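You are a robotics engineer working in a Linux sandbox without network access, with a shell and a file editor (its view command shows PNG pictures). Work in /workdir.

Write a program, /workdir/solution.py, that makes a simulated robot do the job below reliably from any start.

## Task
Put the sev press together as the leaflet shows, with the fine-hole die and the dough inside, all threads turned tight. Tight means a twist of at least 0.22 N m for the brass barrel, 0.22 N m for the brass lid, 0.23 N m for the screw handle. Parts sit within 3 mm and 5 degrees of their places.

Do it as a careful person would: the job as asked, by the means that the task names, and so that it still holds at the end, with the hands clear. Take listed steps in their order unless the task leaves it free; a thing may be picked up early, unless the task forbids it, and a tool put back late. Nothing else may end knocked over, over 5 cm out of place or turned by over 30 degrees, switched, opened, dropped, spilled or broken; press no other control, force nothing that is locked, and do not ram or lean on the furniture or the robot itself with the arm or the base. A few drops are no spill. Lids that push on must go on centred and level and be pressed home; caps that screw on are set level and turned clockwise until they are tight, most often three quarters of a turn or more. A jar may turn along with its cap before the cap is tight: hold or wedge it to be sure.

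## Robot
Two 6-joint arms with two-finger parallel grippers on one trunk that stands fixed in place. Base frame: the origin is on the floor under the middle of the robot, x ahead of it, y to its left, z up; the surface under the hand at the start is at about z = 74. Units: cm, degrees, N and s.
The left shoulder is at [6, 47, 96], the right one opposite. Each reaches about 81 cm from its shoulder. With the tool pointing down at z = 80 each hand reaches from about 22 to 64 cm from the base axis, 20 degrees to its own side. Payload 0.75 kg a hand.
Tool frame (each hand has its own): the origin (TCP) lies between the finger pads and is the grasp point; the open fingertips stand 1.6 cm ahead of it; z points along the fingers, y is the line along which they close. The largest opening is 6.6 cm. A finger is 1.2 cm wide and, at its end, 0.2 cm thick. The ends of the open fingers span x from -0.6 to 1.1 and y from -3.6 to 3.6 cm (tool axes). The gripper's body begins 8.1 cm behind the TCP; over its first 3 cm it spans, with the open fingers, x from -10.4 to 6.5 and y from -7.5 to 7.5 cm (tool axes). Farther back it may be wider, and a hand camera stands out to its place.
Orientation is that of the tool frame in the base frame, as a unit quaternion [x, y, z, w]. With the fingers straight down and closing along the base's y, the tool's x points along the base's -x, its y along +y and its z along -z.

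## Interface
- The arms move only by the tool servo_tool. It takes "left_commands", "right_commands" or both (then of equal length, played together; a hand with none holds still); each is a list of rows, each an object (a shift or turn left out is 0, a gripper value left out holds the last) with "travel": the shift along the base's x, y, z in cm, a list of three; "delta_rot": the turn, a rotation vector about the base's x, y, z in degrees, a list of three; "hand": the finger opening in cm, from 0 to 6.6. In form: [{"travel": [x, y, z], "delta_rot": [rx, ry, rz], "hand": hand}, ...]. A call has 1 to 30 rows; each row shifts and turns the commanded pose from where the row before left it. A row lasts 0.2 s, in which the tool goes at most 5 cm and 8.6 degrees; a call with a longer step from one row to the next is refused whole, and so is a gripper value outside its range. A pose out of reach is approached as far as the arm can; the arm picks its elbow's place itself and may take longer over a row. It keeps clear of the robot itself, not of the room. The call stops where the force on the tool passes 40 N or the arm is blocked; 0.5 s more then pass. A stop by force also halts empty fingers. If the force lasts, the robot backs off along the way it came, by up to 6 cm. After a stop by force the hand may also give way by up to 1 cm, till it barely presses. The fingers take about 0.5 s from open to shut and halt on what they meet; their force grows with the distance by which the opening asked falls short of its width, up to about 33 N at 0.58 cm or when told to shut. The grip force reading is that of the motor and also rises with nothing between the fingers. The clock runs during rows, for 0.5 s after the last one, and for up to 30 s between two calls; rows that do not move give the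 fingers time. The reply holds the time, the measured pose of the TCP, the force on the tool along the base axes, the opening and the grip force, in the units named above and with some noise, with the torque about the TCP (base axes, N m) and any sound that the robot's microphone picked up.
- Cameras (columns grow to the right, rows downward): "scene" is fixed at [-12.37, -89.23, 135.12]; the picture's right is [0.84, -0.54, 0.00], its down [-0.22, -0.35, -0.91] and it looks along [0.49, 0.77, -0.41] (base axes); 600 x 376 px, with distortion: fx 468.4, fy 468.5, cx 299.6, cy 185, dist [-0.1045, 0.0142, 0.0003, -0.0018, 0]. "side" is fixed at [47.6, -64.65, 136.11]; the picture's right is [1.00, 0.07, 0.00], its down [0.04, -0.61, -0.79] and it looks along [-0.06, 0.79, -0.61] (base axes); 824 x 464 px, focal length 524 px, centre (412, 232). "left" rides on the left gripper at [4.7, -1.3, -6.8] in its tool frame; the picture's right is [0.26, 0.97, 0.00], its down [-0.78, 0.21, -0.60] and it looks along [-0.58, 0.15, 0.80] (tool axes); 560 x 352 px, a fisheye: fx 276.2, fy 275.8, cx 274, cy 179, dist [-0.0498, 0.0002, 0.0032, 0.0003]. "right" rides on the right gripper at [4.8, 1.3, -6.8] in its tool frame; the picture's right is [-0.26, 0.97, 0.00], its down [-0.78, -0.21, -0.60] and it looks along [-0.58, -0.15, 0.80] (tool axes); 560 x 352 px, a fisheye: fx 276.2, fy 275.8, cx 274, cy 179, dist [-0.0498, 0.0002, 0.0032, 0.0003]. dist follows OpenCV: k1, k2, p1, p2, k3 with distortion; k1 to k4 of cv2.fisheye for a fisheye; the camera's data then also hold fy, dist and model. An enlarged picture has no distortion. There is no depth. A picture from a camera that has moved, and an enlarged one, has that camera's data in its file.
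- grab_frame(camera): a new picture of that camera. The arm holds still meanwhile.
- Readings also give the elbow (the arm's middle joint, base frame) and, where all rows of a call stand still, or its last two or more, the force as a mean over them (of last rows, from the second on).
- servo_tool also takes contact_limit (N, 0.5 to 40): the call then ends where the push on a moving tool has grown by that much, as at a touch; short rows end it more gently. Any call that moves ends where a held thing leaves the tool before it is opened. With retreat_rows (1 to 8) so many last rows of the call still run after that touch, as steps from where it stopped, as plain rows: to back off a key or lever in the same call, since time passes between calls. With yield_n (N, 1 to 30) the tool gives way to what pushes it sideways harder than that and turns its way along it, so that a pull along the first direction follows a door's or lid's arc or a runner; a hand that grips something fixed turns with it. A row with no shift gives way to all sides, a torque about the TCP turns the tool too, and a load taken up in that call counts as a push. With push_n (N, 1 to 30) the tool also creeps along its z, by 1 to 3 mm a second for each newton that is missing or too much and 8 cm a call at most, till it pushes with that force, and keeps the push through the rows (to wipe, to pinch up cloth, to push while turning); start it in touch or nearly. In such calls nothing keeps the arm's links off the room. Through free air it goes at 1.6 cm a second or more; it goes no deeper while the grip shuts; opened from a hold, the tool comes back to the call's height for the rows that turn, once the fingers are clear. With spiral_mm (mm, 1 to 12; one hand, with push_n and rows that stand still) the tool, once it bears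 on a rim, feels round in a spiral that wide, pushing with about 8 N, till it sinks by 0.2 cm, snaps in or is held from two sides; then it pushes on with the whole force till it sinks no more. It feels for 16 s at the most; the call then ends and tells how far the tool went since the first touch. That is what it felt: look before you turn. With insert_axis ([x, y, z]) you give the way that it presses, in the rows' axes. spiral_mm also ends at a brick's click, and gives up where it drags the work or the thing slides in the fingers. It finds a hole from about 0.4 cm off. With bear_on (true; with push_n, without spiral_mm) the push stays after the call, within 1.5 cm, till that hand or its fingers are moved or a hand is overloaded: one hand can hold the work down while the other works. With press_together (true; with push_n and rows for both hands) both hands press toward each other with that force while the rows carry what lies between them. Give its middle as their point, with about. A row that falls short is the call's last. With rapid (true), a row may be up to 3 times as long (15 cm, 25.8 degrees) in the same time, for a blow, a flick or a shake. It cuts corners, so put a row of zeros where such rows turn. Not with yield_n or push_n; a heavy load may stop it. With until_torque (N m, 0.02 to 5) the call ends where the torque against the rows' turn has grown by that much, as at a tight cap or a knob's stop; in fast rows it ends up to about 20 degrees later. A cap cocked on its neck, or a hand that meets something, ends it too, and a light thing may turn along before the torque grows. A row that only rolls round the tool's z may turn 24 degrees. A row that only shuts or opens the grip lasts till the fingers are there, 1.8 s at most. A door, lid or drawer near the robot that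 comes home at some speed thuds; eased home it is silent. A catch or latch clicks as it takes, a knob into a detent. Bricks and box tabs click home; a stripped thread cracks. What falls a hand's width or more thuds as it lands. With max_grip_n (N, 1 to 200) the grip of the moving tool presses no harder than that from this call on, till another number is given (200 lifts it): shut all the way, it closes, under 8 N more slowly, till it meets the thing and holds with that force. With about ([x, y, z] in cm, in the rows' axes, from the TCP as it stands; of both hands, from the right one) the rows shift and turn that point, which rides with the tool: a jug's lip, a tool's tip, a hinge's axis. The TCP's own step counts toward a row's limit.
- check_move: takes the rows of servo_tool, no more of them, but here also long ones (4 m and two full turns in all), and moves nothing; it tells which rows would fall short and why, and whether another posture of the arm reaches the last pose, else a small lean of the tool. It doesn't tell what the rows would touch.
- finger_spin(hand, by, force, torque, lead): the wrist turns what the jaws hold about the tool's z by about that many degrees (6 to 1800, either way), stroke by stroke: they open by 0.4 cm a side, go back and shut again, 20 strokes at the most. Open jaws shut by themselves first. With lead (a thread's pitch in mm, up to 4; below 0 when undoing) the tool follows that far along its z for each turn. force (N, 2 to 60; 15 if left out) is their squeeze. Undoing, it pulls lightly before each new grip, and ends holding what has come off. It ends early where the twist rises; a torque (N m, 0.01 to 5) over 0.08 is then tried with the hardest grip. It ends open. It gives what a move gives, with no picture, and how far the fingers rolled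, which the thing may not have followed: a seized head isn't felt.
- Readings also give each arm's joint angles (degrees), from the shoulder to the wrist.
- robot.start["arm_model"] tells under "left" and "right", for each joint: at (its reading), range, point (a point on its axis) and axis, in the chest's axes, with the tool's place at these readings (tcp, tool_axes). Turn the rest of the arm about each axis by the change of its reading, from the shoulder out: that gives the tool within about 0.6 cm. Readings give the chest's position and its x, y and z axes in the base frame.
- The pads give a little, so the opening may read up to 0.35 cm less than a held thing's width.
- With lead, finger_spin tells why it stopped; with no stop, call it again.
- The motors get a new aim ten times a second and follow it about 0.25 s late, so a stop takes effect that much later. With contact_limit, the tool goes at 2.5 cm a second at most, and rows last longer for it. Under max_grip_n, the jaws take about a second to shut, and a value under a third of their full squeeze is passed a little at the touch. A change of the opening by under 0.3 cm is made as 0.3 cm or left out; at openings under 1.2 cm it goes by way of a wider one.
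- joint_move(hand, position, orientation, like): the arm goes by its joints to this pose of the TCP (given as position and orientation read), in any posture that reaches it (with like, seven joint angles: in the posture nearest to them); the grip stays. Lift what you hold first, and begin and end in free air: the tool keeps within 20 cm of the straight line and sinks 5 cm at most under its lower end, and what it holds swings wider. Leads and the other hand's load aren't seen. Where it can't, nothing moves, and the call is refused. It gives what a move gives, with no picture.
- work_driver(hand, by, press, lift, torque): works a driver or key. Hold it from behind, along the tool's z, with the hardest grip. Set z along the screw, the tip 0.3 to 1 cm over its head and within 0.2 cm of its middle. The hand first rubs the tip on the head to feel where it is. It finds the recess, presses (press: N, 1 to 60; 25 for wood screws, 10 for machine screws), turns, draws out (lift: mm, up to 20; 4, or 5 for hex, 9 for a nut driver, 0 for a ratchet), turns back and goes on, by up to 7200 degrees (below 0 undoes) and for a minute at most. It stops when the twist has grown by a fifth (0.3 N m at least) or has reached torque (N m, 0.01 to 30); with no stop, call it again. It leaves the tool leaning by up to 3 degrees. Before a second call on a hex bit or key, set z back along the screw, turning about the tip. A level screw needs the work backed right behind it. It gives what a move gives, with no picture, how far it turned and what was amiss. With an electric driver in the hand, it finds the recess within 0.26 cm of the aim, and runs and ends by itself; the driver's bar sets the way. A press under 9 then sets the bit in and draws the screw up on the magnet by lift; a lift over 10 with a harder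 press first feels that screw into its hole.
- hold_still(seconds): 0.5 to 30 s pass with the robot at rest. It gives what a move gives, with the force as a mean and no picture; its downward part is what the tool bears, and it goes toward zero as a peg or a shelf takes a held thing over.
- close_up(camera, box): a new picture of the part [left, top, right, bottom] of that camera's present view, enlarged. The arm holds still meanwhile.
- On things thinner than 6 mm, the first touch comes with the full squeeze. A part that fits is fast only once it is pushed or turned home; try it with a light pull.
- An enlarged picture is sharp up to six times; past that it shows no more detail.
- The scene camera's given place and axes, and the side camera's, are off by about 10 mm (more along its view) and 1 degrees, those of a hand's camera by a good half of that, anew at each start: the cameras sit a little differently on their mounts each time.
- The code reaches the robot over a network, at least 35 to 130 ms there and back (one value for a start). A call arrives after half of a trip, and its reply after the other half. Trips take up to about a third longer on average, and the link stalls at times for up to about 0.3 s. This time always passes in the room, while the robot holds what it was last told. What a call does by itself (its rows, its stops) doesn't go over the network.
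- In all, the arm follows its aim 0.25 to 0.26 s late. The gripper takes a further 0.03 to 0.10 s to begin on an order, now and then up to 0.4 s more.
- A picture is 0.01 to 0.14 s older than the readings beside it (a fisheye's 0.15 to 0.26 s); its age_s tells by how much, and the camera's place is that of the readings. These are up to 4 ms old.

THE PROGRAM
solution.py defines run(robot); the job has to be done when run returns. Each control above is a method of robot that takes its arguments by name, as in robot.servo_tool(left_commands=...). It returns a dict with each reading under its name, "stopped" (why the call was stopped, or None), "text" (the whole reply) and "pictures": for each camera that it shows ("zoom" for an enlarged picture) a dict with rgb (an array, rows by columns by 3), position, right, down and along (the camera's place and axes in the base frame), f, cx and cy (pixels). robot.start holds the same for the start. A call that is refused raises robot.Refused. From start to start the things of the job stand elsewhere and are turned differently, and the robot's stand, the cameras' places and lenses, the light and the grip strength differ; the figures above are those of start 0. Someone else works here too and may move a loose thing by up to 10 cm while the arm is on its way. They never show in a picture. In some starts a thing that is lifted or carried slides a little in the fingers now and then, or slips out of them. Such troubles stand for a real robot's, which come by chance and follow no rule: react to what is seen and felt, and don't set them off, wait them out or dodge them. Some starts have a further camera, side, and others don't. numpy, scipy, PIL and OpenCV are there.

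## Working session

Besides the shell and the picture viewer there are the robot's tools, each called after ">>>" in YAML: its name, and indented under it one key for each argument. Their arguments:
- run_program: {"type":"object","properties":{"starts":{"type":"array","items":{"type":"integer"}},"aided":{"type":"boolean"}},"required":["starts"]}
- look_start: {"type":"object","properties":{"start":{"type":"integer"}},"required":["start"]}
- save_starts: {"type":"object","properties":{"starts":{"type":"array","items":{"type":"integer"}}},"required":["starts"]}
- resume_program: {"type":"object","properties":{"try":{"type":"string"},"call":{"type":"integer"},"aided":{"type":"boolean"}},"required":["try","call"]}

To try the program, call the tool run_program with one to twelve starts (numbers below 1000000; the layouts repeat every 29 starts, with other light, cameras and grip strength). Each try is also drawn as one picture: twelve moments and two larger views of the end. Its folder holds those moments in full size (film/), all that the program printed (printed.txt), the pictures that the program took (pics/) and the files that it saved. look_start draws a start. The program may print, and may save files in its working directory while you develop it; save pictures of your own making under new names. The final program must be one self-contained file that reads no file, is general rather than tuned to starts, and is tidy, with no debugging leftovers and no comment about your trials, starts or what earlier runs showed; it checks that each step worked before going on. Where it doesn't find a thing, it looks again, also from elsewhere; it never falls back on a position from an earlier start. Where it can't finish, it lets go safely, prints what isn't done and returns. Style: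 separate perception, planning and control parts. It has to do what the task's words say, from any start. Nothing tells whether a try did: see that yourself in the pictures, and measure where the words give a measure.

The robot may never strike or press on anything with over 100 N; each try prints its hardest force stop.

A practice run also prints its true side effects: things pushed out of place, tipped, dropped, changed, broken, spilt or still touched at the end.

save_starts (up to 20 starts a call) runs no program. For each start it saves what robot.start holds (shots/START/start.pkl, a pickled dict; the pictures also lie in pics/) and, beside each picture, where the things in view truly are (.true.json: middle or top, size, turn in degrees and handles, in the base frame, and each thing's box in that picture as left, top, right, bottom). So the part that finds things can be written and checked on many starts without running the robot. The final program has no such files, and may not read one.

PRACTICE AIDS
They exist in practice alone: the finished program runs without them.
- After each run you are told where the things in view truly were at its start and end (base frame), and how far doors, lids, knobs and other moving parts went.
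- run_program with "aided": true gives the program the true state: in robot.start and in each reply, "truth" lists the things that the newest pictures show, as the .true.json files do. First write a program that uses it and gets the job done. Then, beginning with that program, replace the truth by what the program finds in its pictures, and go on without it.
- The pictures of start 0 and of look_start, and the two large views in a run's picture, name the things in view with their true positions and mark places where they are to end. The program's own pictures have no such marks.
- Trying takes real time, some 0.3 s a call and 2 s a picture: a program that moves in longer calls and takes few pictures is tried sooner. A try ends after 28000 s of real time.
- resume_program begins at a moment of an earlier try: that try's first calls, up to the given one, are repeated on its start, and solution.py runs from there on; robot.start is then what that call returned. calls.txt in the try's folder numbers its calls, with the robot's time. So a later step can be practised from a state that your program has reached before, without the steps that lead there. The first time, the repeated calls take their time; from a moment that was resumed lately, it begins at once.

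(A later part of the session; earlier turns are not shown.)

View /tmp/m.png

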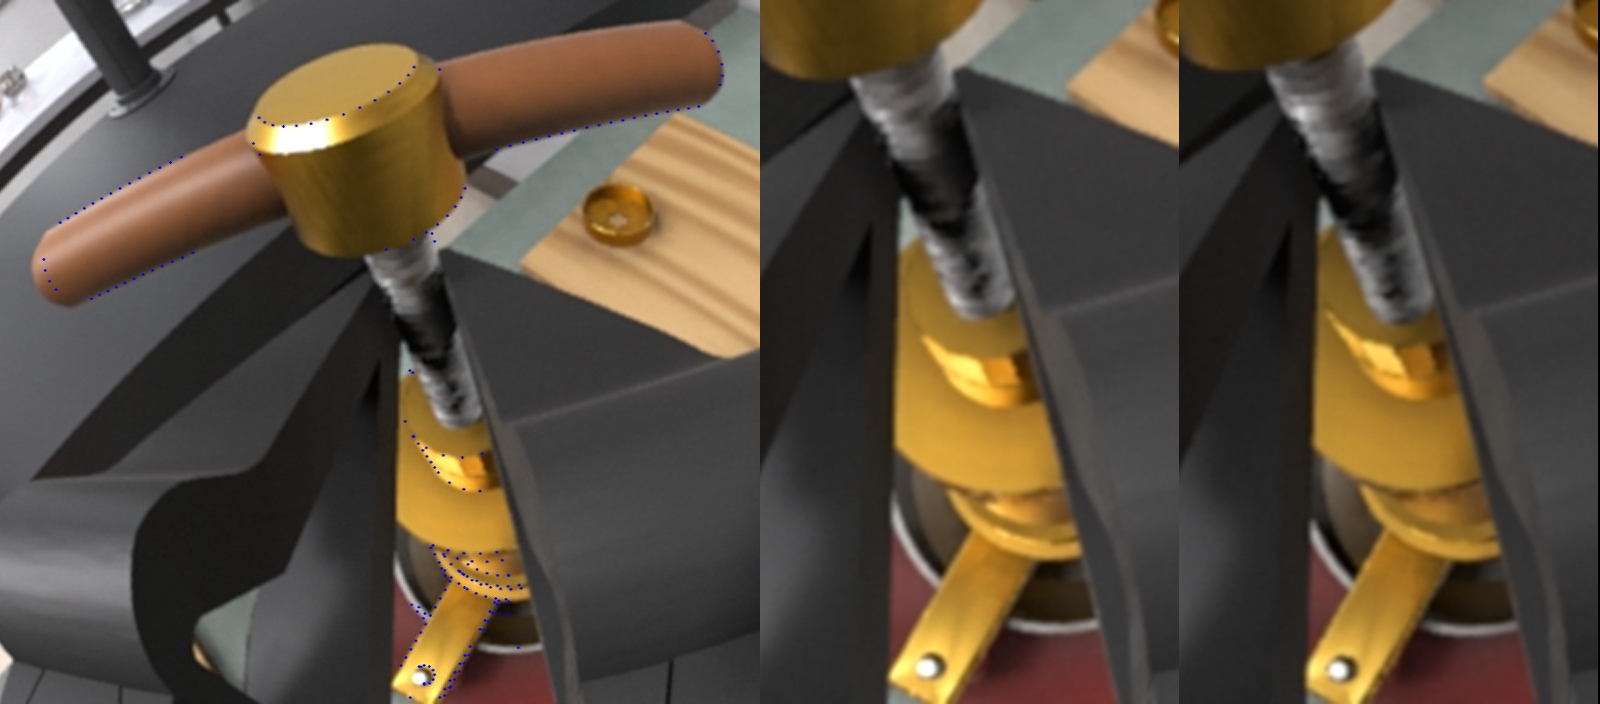

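```bash
cd /workdir; wc -l src/*.py dev/*.py
```

```text
   230 src/a_geometry.py
    79 src/b_kinematics.py
    82 src/c_models.py
   253 src/d_vision.py
   296 src/e_scene.py
   279 src/f_plan.py
   158 src/g_control.py
   218 src/h_task.py
    40 dev/basic.py
    42 dev/cal1.py
    41 dev/calfit.py
    40 dev/col.py
    20 dev/common.py
    19 dev/det1.py
    17 dev/det2.py
    45 dev/devjob.py
    22 dev/devkit.py
    35 dev/errfit.py
    20 dev/fing.py
    11 dev/geo_view.py
    70 dev/geofit.py
    65 dev/geofit2.py
    14 dev/gv.py
    11 dev/leaf.py
    15 dev/mont.py
    56 dev/old_kin.py
    11 dev/ortho.py
    28 dev/plan1.py
    20 dev/plan2.py
     9 dev/reach.py
    16 dev/sv.py
    15 dev/tr.py
    21 dev/watchdog.py
  2298 total
```

```bash
cd /workdir; cat src/a_geometry.py src/b_kinematics.py src/c_models.py
```

```text
import functools
import itertools
import math

import cv2
import numpy as np
from scipy import ndimage
from scipy.spatial.transform import Rotation

# ======================================================================================
# Geometry: poses are 4 x 4 matrices, lengths are in cm and angles in degrees.
# ======================================================================================

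X, Y, Z = np.eye(3)


def unit(v):
    v = np.asarray(v, float)
    return v / np.maximum(np.linalg.norm(v, axis=-1, keepdims=True), 1e-12)


def norm(v):
    return float(np.linalg.norm(v))


def turn(vector):
    """The rotation matrix of a rotation vector."""
    return cv2.Rodrigues(np.radians(np.asarray(vector, float)))[0]


def turn_vector(matrix):
    return Rotation.from_matrix(matrix[:3, :3]).as_rotvec(degrees=True)


def pose(place=(0, 0, 0), axes=None):
    result = np.eye(4)
    result[:3, 3] = place
    if axes is not None:
        result[:3, :3] = axes
    return result


def upright(place, yaw=0.0):
    return pose(place, turn(yaw * Z))


def inverse(p):
    return pose(-p[:3, :3].T @ p[:3, 3], p[:3, :3].T)


def carry(p, points):
    """Points of the frame p, given in p's parent frame."""
    return np.asarray(points, float) @ p[:3, :3].T + p[:3, 3]


def shifted(p, shift):
    return pose(p[:3, 3] + shift, p[:3, :3])


def turned(p, vector, about):
    """The pose p after a turn about a point."""
    r = turn(vector)
    return pose(about + r @ (p[:3, 3] - about), r @ p[:3, :3])


def angle(a, b):
    return math.degrees(math.atan2(norm(np.cross(a, b)), float(np.dot(a, b))))


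def swing(a, b):
    """The shortest rotation vector that takes direction a to direction b."""
    axis = np.cross(a, b)
    if norm(axis) < 1e-9:
        axis = np.cross(a, X if abs(a[0]) < 0.9 else Y)
    return unit(axis) * angle(a, b)


def bearing(v):
    return math.degrees(math.atan2(v[1], v[0]))


def heading(degrees):
    return np.array([math.cos(math.radians(degrees)), math.sin(math.radians(degrees)), 0.0])


def wrap(degrees, period=360.0):
    return (degrees + period / 2) % period - period / 2


class Lathe:
    """A solid of revolution about z. A corner of the profile is (radius, height); the rims are the
    indices of the corners that show as an edge."""

    def __init__(self, profile, rims, stuff='brass'):
        self.profile, self.rims, self.stuff = np.array(profile, float), rims, stuff
        r, z = self.profile[:, 0].max(), self.profile[:, 1]
        self.corners = np.array(list(itertools.product((-r, r), (-r, r), (z.min(), z.max()))))

    def skin(self):
        dense = np.vstack([np.linspace(a, b, int(norm(b - a) / 1.5) + 2) for a, b in zip(self.profile, self.profile[1:])])
        return np.array([r * heading(a) + z * Z for r, z in np.unique(dense, axis=0) for a in range(0, 360, 30 if r > 1 else 90)])

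    def edges(self, eye, step):
        """Points and tangents of the rims and of the outline as seen from the eye."""
        points, tangents = [np.zeros((0, 3))], [np.zeros((0, 3))]
        for r, z in self.profile[list(self.rims)]:
            a = np.linspace(0, 2 * np.pi, max(12, int(2 * np.pi * r / step)), endpoint=False)
            points.append(np.c_[r * np.cos(a), r * np.sin(a), np.full(len(a), z)])
            tangents.append(np.c_[-np.sin(a), np.cos(a), np.zeros(len(a))])
        reach, toward = math.hypot(eye[0], eye[1]) + 1e-9, math.atan2(eye[1], eye[0])
        for (r0, z0), (r1, z1) in zip(self.profile[:-1], self.profile[1:]):
            if z1 - z0 < 0.3:
                continue
            cosine = (r0 + (r1 - r0) / (z1 - z0) * (eye[2] - z0)) / reach
            if abs(cosine) >= 1:
                continue
            count = max(2, int((z1 - z0) / step))
            share = ((np.arange(count) + 0.5) / count)[:, None]
            for a in (toward + math.acos(cosine), toward - math.acos(cosine)):
                start = np.array([r0 * math.cos(a), r0 * math.sin(a), z0])
                end = np.array([r1 * math.cos(a), r1 * math.sin(a), z1])
                points.append(start + share * (end - start))
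                tangents.append(np.tile(unit(end - start), (count, 1)))
        return np.vstack(points), np.vstack(tangents)

    def hit(self, o, d):
        """The multiple of each ray d from o at which it first meets the solid (inf if never)."""
        dz = np.where(np.abs(d[:, 2]) < 1e-9, 1e-9, d[:, 2])
        flat, mixed = d[:, 0] ** 2 + d[:, 1] ** 2, o[0] * d[:, 0] + o[1] * d[:, 1]
        base = o[0] ** 2 + o[1] ** 2
        best = np.full(len(d), np.inf)
        for (r0, z0), (r1, z1) in zip(self.profile[:-1], self.profile[1:]):
            if abs(z1 - z0) < 1e-6:
                t = (z0 - o[2]) / dz
                r2 = base + 2 * t * mixed + t * t * flat
                on = (t > 0) & (r2 >= min(r0, r1) ** 2) & (r2 <= max(r0, r1) ** 2)
                best = np.where(on, np.minimum(best, t), best)
                continue
            slope = (r1 - r0) / (z1 - z0)
            at_eye = r0 + slope * (o[2] - z0)
            a = flat - (slope * dz) ** 2
            a = np.where(np.abs(a) < 1e-12, 1e-12, a)
            b = mixed - at_eye * slope * dz
            square = b * b - a * (base - at_eye ** 2)
            root = np.sqrt(np.maximum(square, 0))
            for t in ((-b - root) / a, (-b + root) / a):
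                z = o[2] + t * dz
                on = (square > 0) & (t > 0) & (z >= min(z0, z1)) & (z <= max(z0, z1))
                best = np.where(on, np.minimum(best, t), best)
        return best


class Block:
    """A box between two corners."""

    def __init__(self, low, high, stuff='brass'):
        self.low, self.high = np.array(low, float), np.array(high, float)
        self.stuff = stuff
        self.corners = np.array(list(itertools.product(*zip(low, high))), float)

    def skin(self):
        return self.edges(None, 1.0)[0]

    def edges(self, eye, step):
        points, tangents = [], []
        for k in range(3):
            i, j = (k + 1) % 3, (k + 2) % 3
            count = max(2, int((self.high[k] - self.low[k]) / step))
            for a in (self.low[i], self.high[i]):
                for b in (self.low[j], self.high[j]):
                    line = np.zeros((count, 3))
                    line[:, i], line[:, j] = a, b
                    line[:, k] = self.low[k] + (np.arange(count) + 0.5) / count * (self.high[k] - self.low[k])
                    points.append(line)
                    tangents.append(np.tile(np.eye(3)[k], (count, 1)))
        return np.vstack(points), np.vstack(tangents)

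    def hit(self, eye, rays):
        d = np.where(np.abs(rays) < 1e-9, 1e-9, rays)
        a, b = (self.low - eye) / d, (self.high - eye) / d
        enter, leave = np.minimum(a, b).max(1), np.maximum(a, b).min(1)
        return np.where((enter < leave) & (enter > 0), enter, np.inf)


class Moved:
    """A solid put at a pose."""

    def __init__(self, solid, place):
        self.solid, self.place, self.back, self.stuff = solid, place, inverse(place), solid.stuff
        self.corners = carry(place, solid.corners)

    def skin(self):
        return carry(self.place, self.solid.skin())

    def edges(self, eye, step):
        points, tangents = self.solid.edges(carry(self.back, eye), step)
        return carry(self.place, points), tangents @ self.place[:3, :3].T

    def hit(self, eye, rays):
        return self.solid.hit(carry(self.back, eye), rays @ self.place[:3, :3])


class Shape:
    """A rigid thing made of solids."""

    def __init__(self, *solids):
        self.solids = solids
        self.corners = np.vstack([solid.corners for solid in solids])
        self.skin = np.vstack([solid.skin() for solid in solids])

    def hit(self, eye, rays):
        return np.min([solid.hit(eye, rays) for solid in self.solids], axis=0)

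    def heights(self, place, ground, side=1):
        """Where each solid's top (with side -1, its underside) lies over these points; NaN beside it."""
        eye = place[:3, 3] + side * 3000 * Z
        rays = np.c_[ground.reshape(-1, 2), np.full(ground[..., 0].size, place[2, 3])] - eye
        shares = np.array([solid.hit(carry(inverse(place), eye), rays @ place[:3, :3]) for solid in self.solids])
        return (eye[2] + np.where(np.isinf(shares), np.nan, shares) * rays[:, 2]).reshape(-1, *ground.shape[:-1])

    def hides(self, eye, points, margin=0.15):
        rays = points - eye
        return (1 - self.hit(eye, rays)) * np.linalg.norm(rays, axis=1) > margin

    def edges(self, eye, step):
        """Points and tangents of the edges that can be seen from the eye."""
        found = [solid.edges(eye, step) for solid in self.solids]
        points, tangents = np.vstack([f[0] for f in found]), np.vstack([f[1] for f in found])
        seen = ~self.hides(eye, points)
        return points[seen], tangents[seen]
from a_geometry import *  # DEV

# ======================================================================================
# Kinematics of one arm. Joint angles and poses may come as whole arrays of them.
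# ======================================================================================

JOINTS = [0, 1, 3, 4, 5, 6]


def _about(axis, degrees):
    """Rotation matrices about the y (1) or z (2) axis."""
    c, s = np.cos(np.radians(degrees)), np.sin(np.radians(degrees))
    i, j = (axis + 1) % 3, (axis + 2) % 3
    result = np.zeros(np.shape(degrees) + (3, 3))
    result[..., axis, axis], result[..., i, i], result[..., j, j] = 1, c, c
    result[..., j, i], result[..., i, j] = s, -s
    return result


class Chain:
    """An arm that stands straight up at zero: a swivel, two hinges and a ball wrist."""

    def __init__(self, start, side):
        model = start['arm_model'][side]
        points = np.array(model['point'])[JOINTS]
        self.low, self.high = np.array(model['range'])[JOINTS].T
        self.sense = np.sign(model['axis'][0][2])
        self.shoulder = np.array(start['chest position']) + points[1]
        at = np.array(model['at'])[JOINTS]
        self.upper = (points[2] - points[1]) @ _about(2, self.sense * at[0]) @ _about(1, at[1]) * [1, 0, 1]
        self.fore = norm(points[4] - points[2])
        self.hand = norm(model['tcp'] - points[4])
        self.straight = math.degrees(math.atan2(self.upper[0], self.upper[2]))

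    def links(self, q):
        """The tool's pose, and a point and the axis of each joint."""
        q = np.asarray(q, float)
        swivel = _about(2, self.sense * q[..., 0])
        upper = swivel @ _about(1, q[..., 1])
        fore = upper @ _about(1, q[..., 2])
        fork = fore @ _about(2, self.sense * q[..., 3])
        axes = fork @ _about(1, q[..., 4]) @ _about(2, self.sense * q[..., 5])
        elbow = self.shoulder + upper @ self.upper
        wrist = elbow + self.fore * fore[..., 2]
        tool = np.zeros(q.shape[:-1] + (4, 4))
        tool[..., :3, :3], tool[..., :3, 3], tool[..., 3, 3] = axes, wrist + self.hand * axes[..., 2], 1
        shoulder = np.broadcast_to(self.shoulder, elbow.shape)
        return (tool, np.stack([shoulder, shoulder, elbow, wrist, wrist, wrist], -2),
                np.stack([self.sense * swivel[..., 2], swivel[..., 1], swivel[..., 1], self.sense * fore[..., 2],
                          fork[..., 1], self.sense * axes[..., 2]], -2))

    def forward(self, q):
        return self.links(q)[0]

    def jacobian(self, q, point):
        """The shift (cm) of a point that rides on the tool, and its turn (degrees), per degree of each joint."""
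        _, points, axes = self.links(q)
        return np.vstack([np.radians(np.cross(axes, point - points)).T, axes.T])

    def solve(self, tool):
        """The joint angles with the elbow up and the wrist bent downward; NaN where the arm is too short."""
        wrist = tool[..., :3, 3] - self.hand * tool[..., :3, 2] - self.shoulder
        swivel = np.degrees(np.arctan2(wrist[..., 1], wrist[..., 0]))
        out, up, upper = np.hypot(wrist[..., 0], wrist[..., 1]), wrist[..., 2], norm(self.upper)
        cosine = (out ** 2 + up ** 2 - upper ** 2 - self.fore ** 2) / (2 * upper * self.fore)
        bend = np.arccos(np.where(np.abs(cosine) <= 1, cosine, np.nan))
        lean = np.degrees(np.arctan2(out, up) - np.arctan2(self.fore * np.sin(bend), upper + self.fore * np.cos(bend)))
        fore = _about(2, swivel) @ _about(1, lean + np.degrees(bend))
        rest = np.swapaxes(fore, -1, -2) @ tool[..., :3, :3]
        fork = np.degrees(np.arctan2(rest[..., 1, 2], rest[..., 0, 2]))
        pitch = np.degrees(np.arctan2(np.hypot(rest[..., 0, 2], rest[..., 1, 2]), rest[..., 2, 2]))
        roll = np.degrees(np.arctan2(rest[..., 2, 1], -rest[..., 2, 0]))
        return np.stack([self.sense * swivel, lean - self.straight, np.degrees(bend) + self.straight,
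                         self.sense * fork, pitch, self.sense * roll], -1)

    def margin(self, q):
        """How far the joints are from their ends, from a straight elbow and from a straight wrist."""
        low = np.array([self.low[0], self.low[1], self.straight + 10, self.low[3], 10, self.low[5]])
        return np.nan_to_num(np.minimum(q - low, self.high - q).min(-1), nan=-99.0)
from b_kinematics import *  # DEV

# ======================================================================================
# The things of the job. Each has its origin in the middle of its foot and z upward.
# ======================================================================================

TABLE = 74.0
PIN_X = 7.75
BAR_Z = 6.82
SOCKET = pose((0, -9.5, 0))


def _post(x):
    return Moved(Lathe([(0.88, 1.0), (0.88, 4.45), (0.37, 4.45), (0.37, 6.1), (0.2, 6.4), (0, 6.4)], [1], 'grey'), pose(x * X))


def _hole(x):
    return Moved(Lathe([(0.43, 1.0), (0.44, 1.0)], [0]), pose(x * X))


STAND = Shape(Block((-9.45, -6.2, 0.05), (9.45, 6.2, 0.95), 'red'),
              Lathe([(4.35, 1.0), (4.35, 1.4), (4.1, 1.4), (4.1, 1.0)], [1], 'grey'),
              _post(-PIN_X), _post(PIN_X))
DISH = Shape(Lathe([(0, 0), (4.0, 0), (4.0, 0.7), (5.52, 1.17), (5.9, 2.7), (5.7, 2.7), (5.35, 1.25), (4.05, 0.85),
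                    (3.9, 0.2), (0, 0.2)], [3, 4, 5, 7], 'grey'))
YOKE = Shape(Lathe([(2.0, 0), (3.6, 0), (3.6, 1.2), (2.72, 1.2), (2.72, 2.4), (2.53, 2.4), (2.53, 1.85), (2.0, 1.85),
                    (2.0, 0)], [0, 1, 2, 3, 4, 7]),
             Block((3.4, -1.07, 0), (8.95, 1.07, 1.0)), Block((-8.95, -1.07, 0), (-3.4, 1.07, 1.0)),
             _hole(-PIN_X), _hole(PIN_X))
DIE = Shape(Lathe([(0, 0), (2.48, 0), (2.48, 1.4), (2.3, 1.35), (2.3, 0.2), (0, 0.2)], [1, 2, 3]))
BARREL = Shape(Lathe([(2.9, 0), (3.17, 0), (3.17, 1.2), (2.74, 1.2), (2.74, 8.6), (2.56, 8.6), (2.56, 1.2), (2.85, 1.0),
                      (2.9, 0)], [0, 1, 2, 3, 4, 5]))
DOUGH = Shape(Lathe([(0, 0), (1.5, 0), (1.92, 0.18), (2.1, 0.6), (2.1, 5.0), (1.92, 5.42), (1.5, 5.6), (0, 5.6)], [],
                    'dough'))
PISTON = Shape(Lathe([(0, 0), (2.48, 0), (2.48, 0.8), (0.69, 0.8), (0.69, 3.15), (0.5, 3.35), (0, 3.35)], [1, 2, 3, 5]))
LID = Shape(Lathe([(2.85, 0), (3.17, 0), (3.17, 1.35), (1.47, 1.35), (1.47, 4.0), (0.69, 4.0), (0.5, 3.8), (0.5, 1.0),
                   (2.85, 1.0), (2.85, 0)], [1, 2, 3, 4, 6]))
HANDLE = Shape(Lathe([(0, 0), (0.3, 0), (0.47, 0.2), (0.47, 5.9)], [1], 'grey'),
               Lathe([(0, 5.9), (1.2, 5.9), (1.2, 7.6), (1.0, 7.8), (0, 7.8)], [1, 3]),
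               Moved(Lathe([(0, -5), (0.46, -5), (0.66, -4.75), (0.66, 4.75), (0.46, 5), (0, 5)], [1, 4], 'brown'),
                     pose(BAR_Z * Z, turn(90 * Y))))
DIE_BOARD = Shape(Block((-11, -15, 0), (11, 15, 1), 'wood'))
BARREL_BOARD = Shape(Block((-9.5, -13, 0), (9.5, 13, 1), 'wood'),
                     Moved(Lathe([(1.4, 1.0), (1.4, 4.2), (0.7, 4.2), (0.55, 4.0), (0.55, 1.0)], [1, 3], 'wood'), SOCKET))
LEAFLET = Shape(Block((-21, 0, 0), (21, 0.3, 30), 'grey'))

STANDING = np.eye(4)


def _lying(height, middle, slope=0.0):
    """A thing on its side, with its axis along x and the point `middle` of that axis at this height."""
    return pose(height * Z, turn((90 + slope) * Y) @ turn(90 * Z)) @ pose(-middle * Z)


class Kind:
    """A sort of thing: its shape, the height of its middle, and the ways in which it comes to rest.
    A rest is a pose over a point of the table and the angle after which it looks the same (0: round)."""

    def __init__(self, shape, middle, rests):
        self.shape, self.middle, self.rests = shape, middle * Z, rests


KINDS = {
    'stand': Kind(STAND, 0.5, [(STANDING, 180)]),
    'die board': Kind(DIE_BOARD, 0.5, [(STANDING, 180)]),
    'barrel board': Kind(BARREL_BOARD, 0.5, [(STANDING, 360)]),
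    'leaflet': Kind(LEAFLET, 0, [(pose(0.35 * Z, turn(-30 * X)), 360)]),
    'dish': Kind(DISH, 1.4, [(STANDING, 0)]),
    'yoke': Kind(YOKE, 1.0, [(STANDING, 180)]),
    'die': Kind(DIE, 0.7, [(STANDING, 0)]),
    'barrel': Kind(BARREL, 4.3, [(STANDING, 0), (_lying(3.0, 4.3, 3.3), 360)]),
    'dough': Kind(DOUGH, 2.8, [(STANDING, 0), (_lying(2.1, 2.8), 180)]),
    'piston': Kind(PISTON, 1.0, [(STANDING, 0)]),
    'lid': Kind(LID, 1.5, [(STANDING, 0)]),
    'handle': Kind(HANDLE, 5.5, [(_lying(1.05, 5.5, -7), 360)]),
}
KINDS['star die'] = KINDS['die']


def finger_section(z):
    """A finger's span along the tool's x, and its thickness, at this z of the tool."""
    return [np.interp(z, (-7, -3.5, 0, 1.6), ends) for ends in ((-2.9, -2.6, -0.85, -0.4), (2.9, 2.7, 1.3, 0.9), (2.8, 2.5, 0.75, 0.25))]
```

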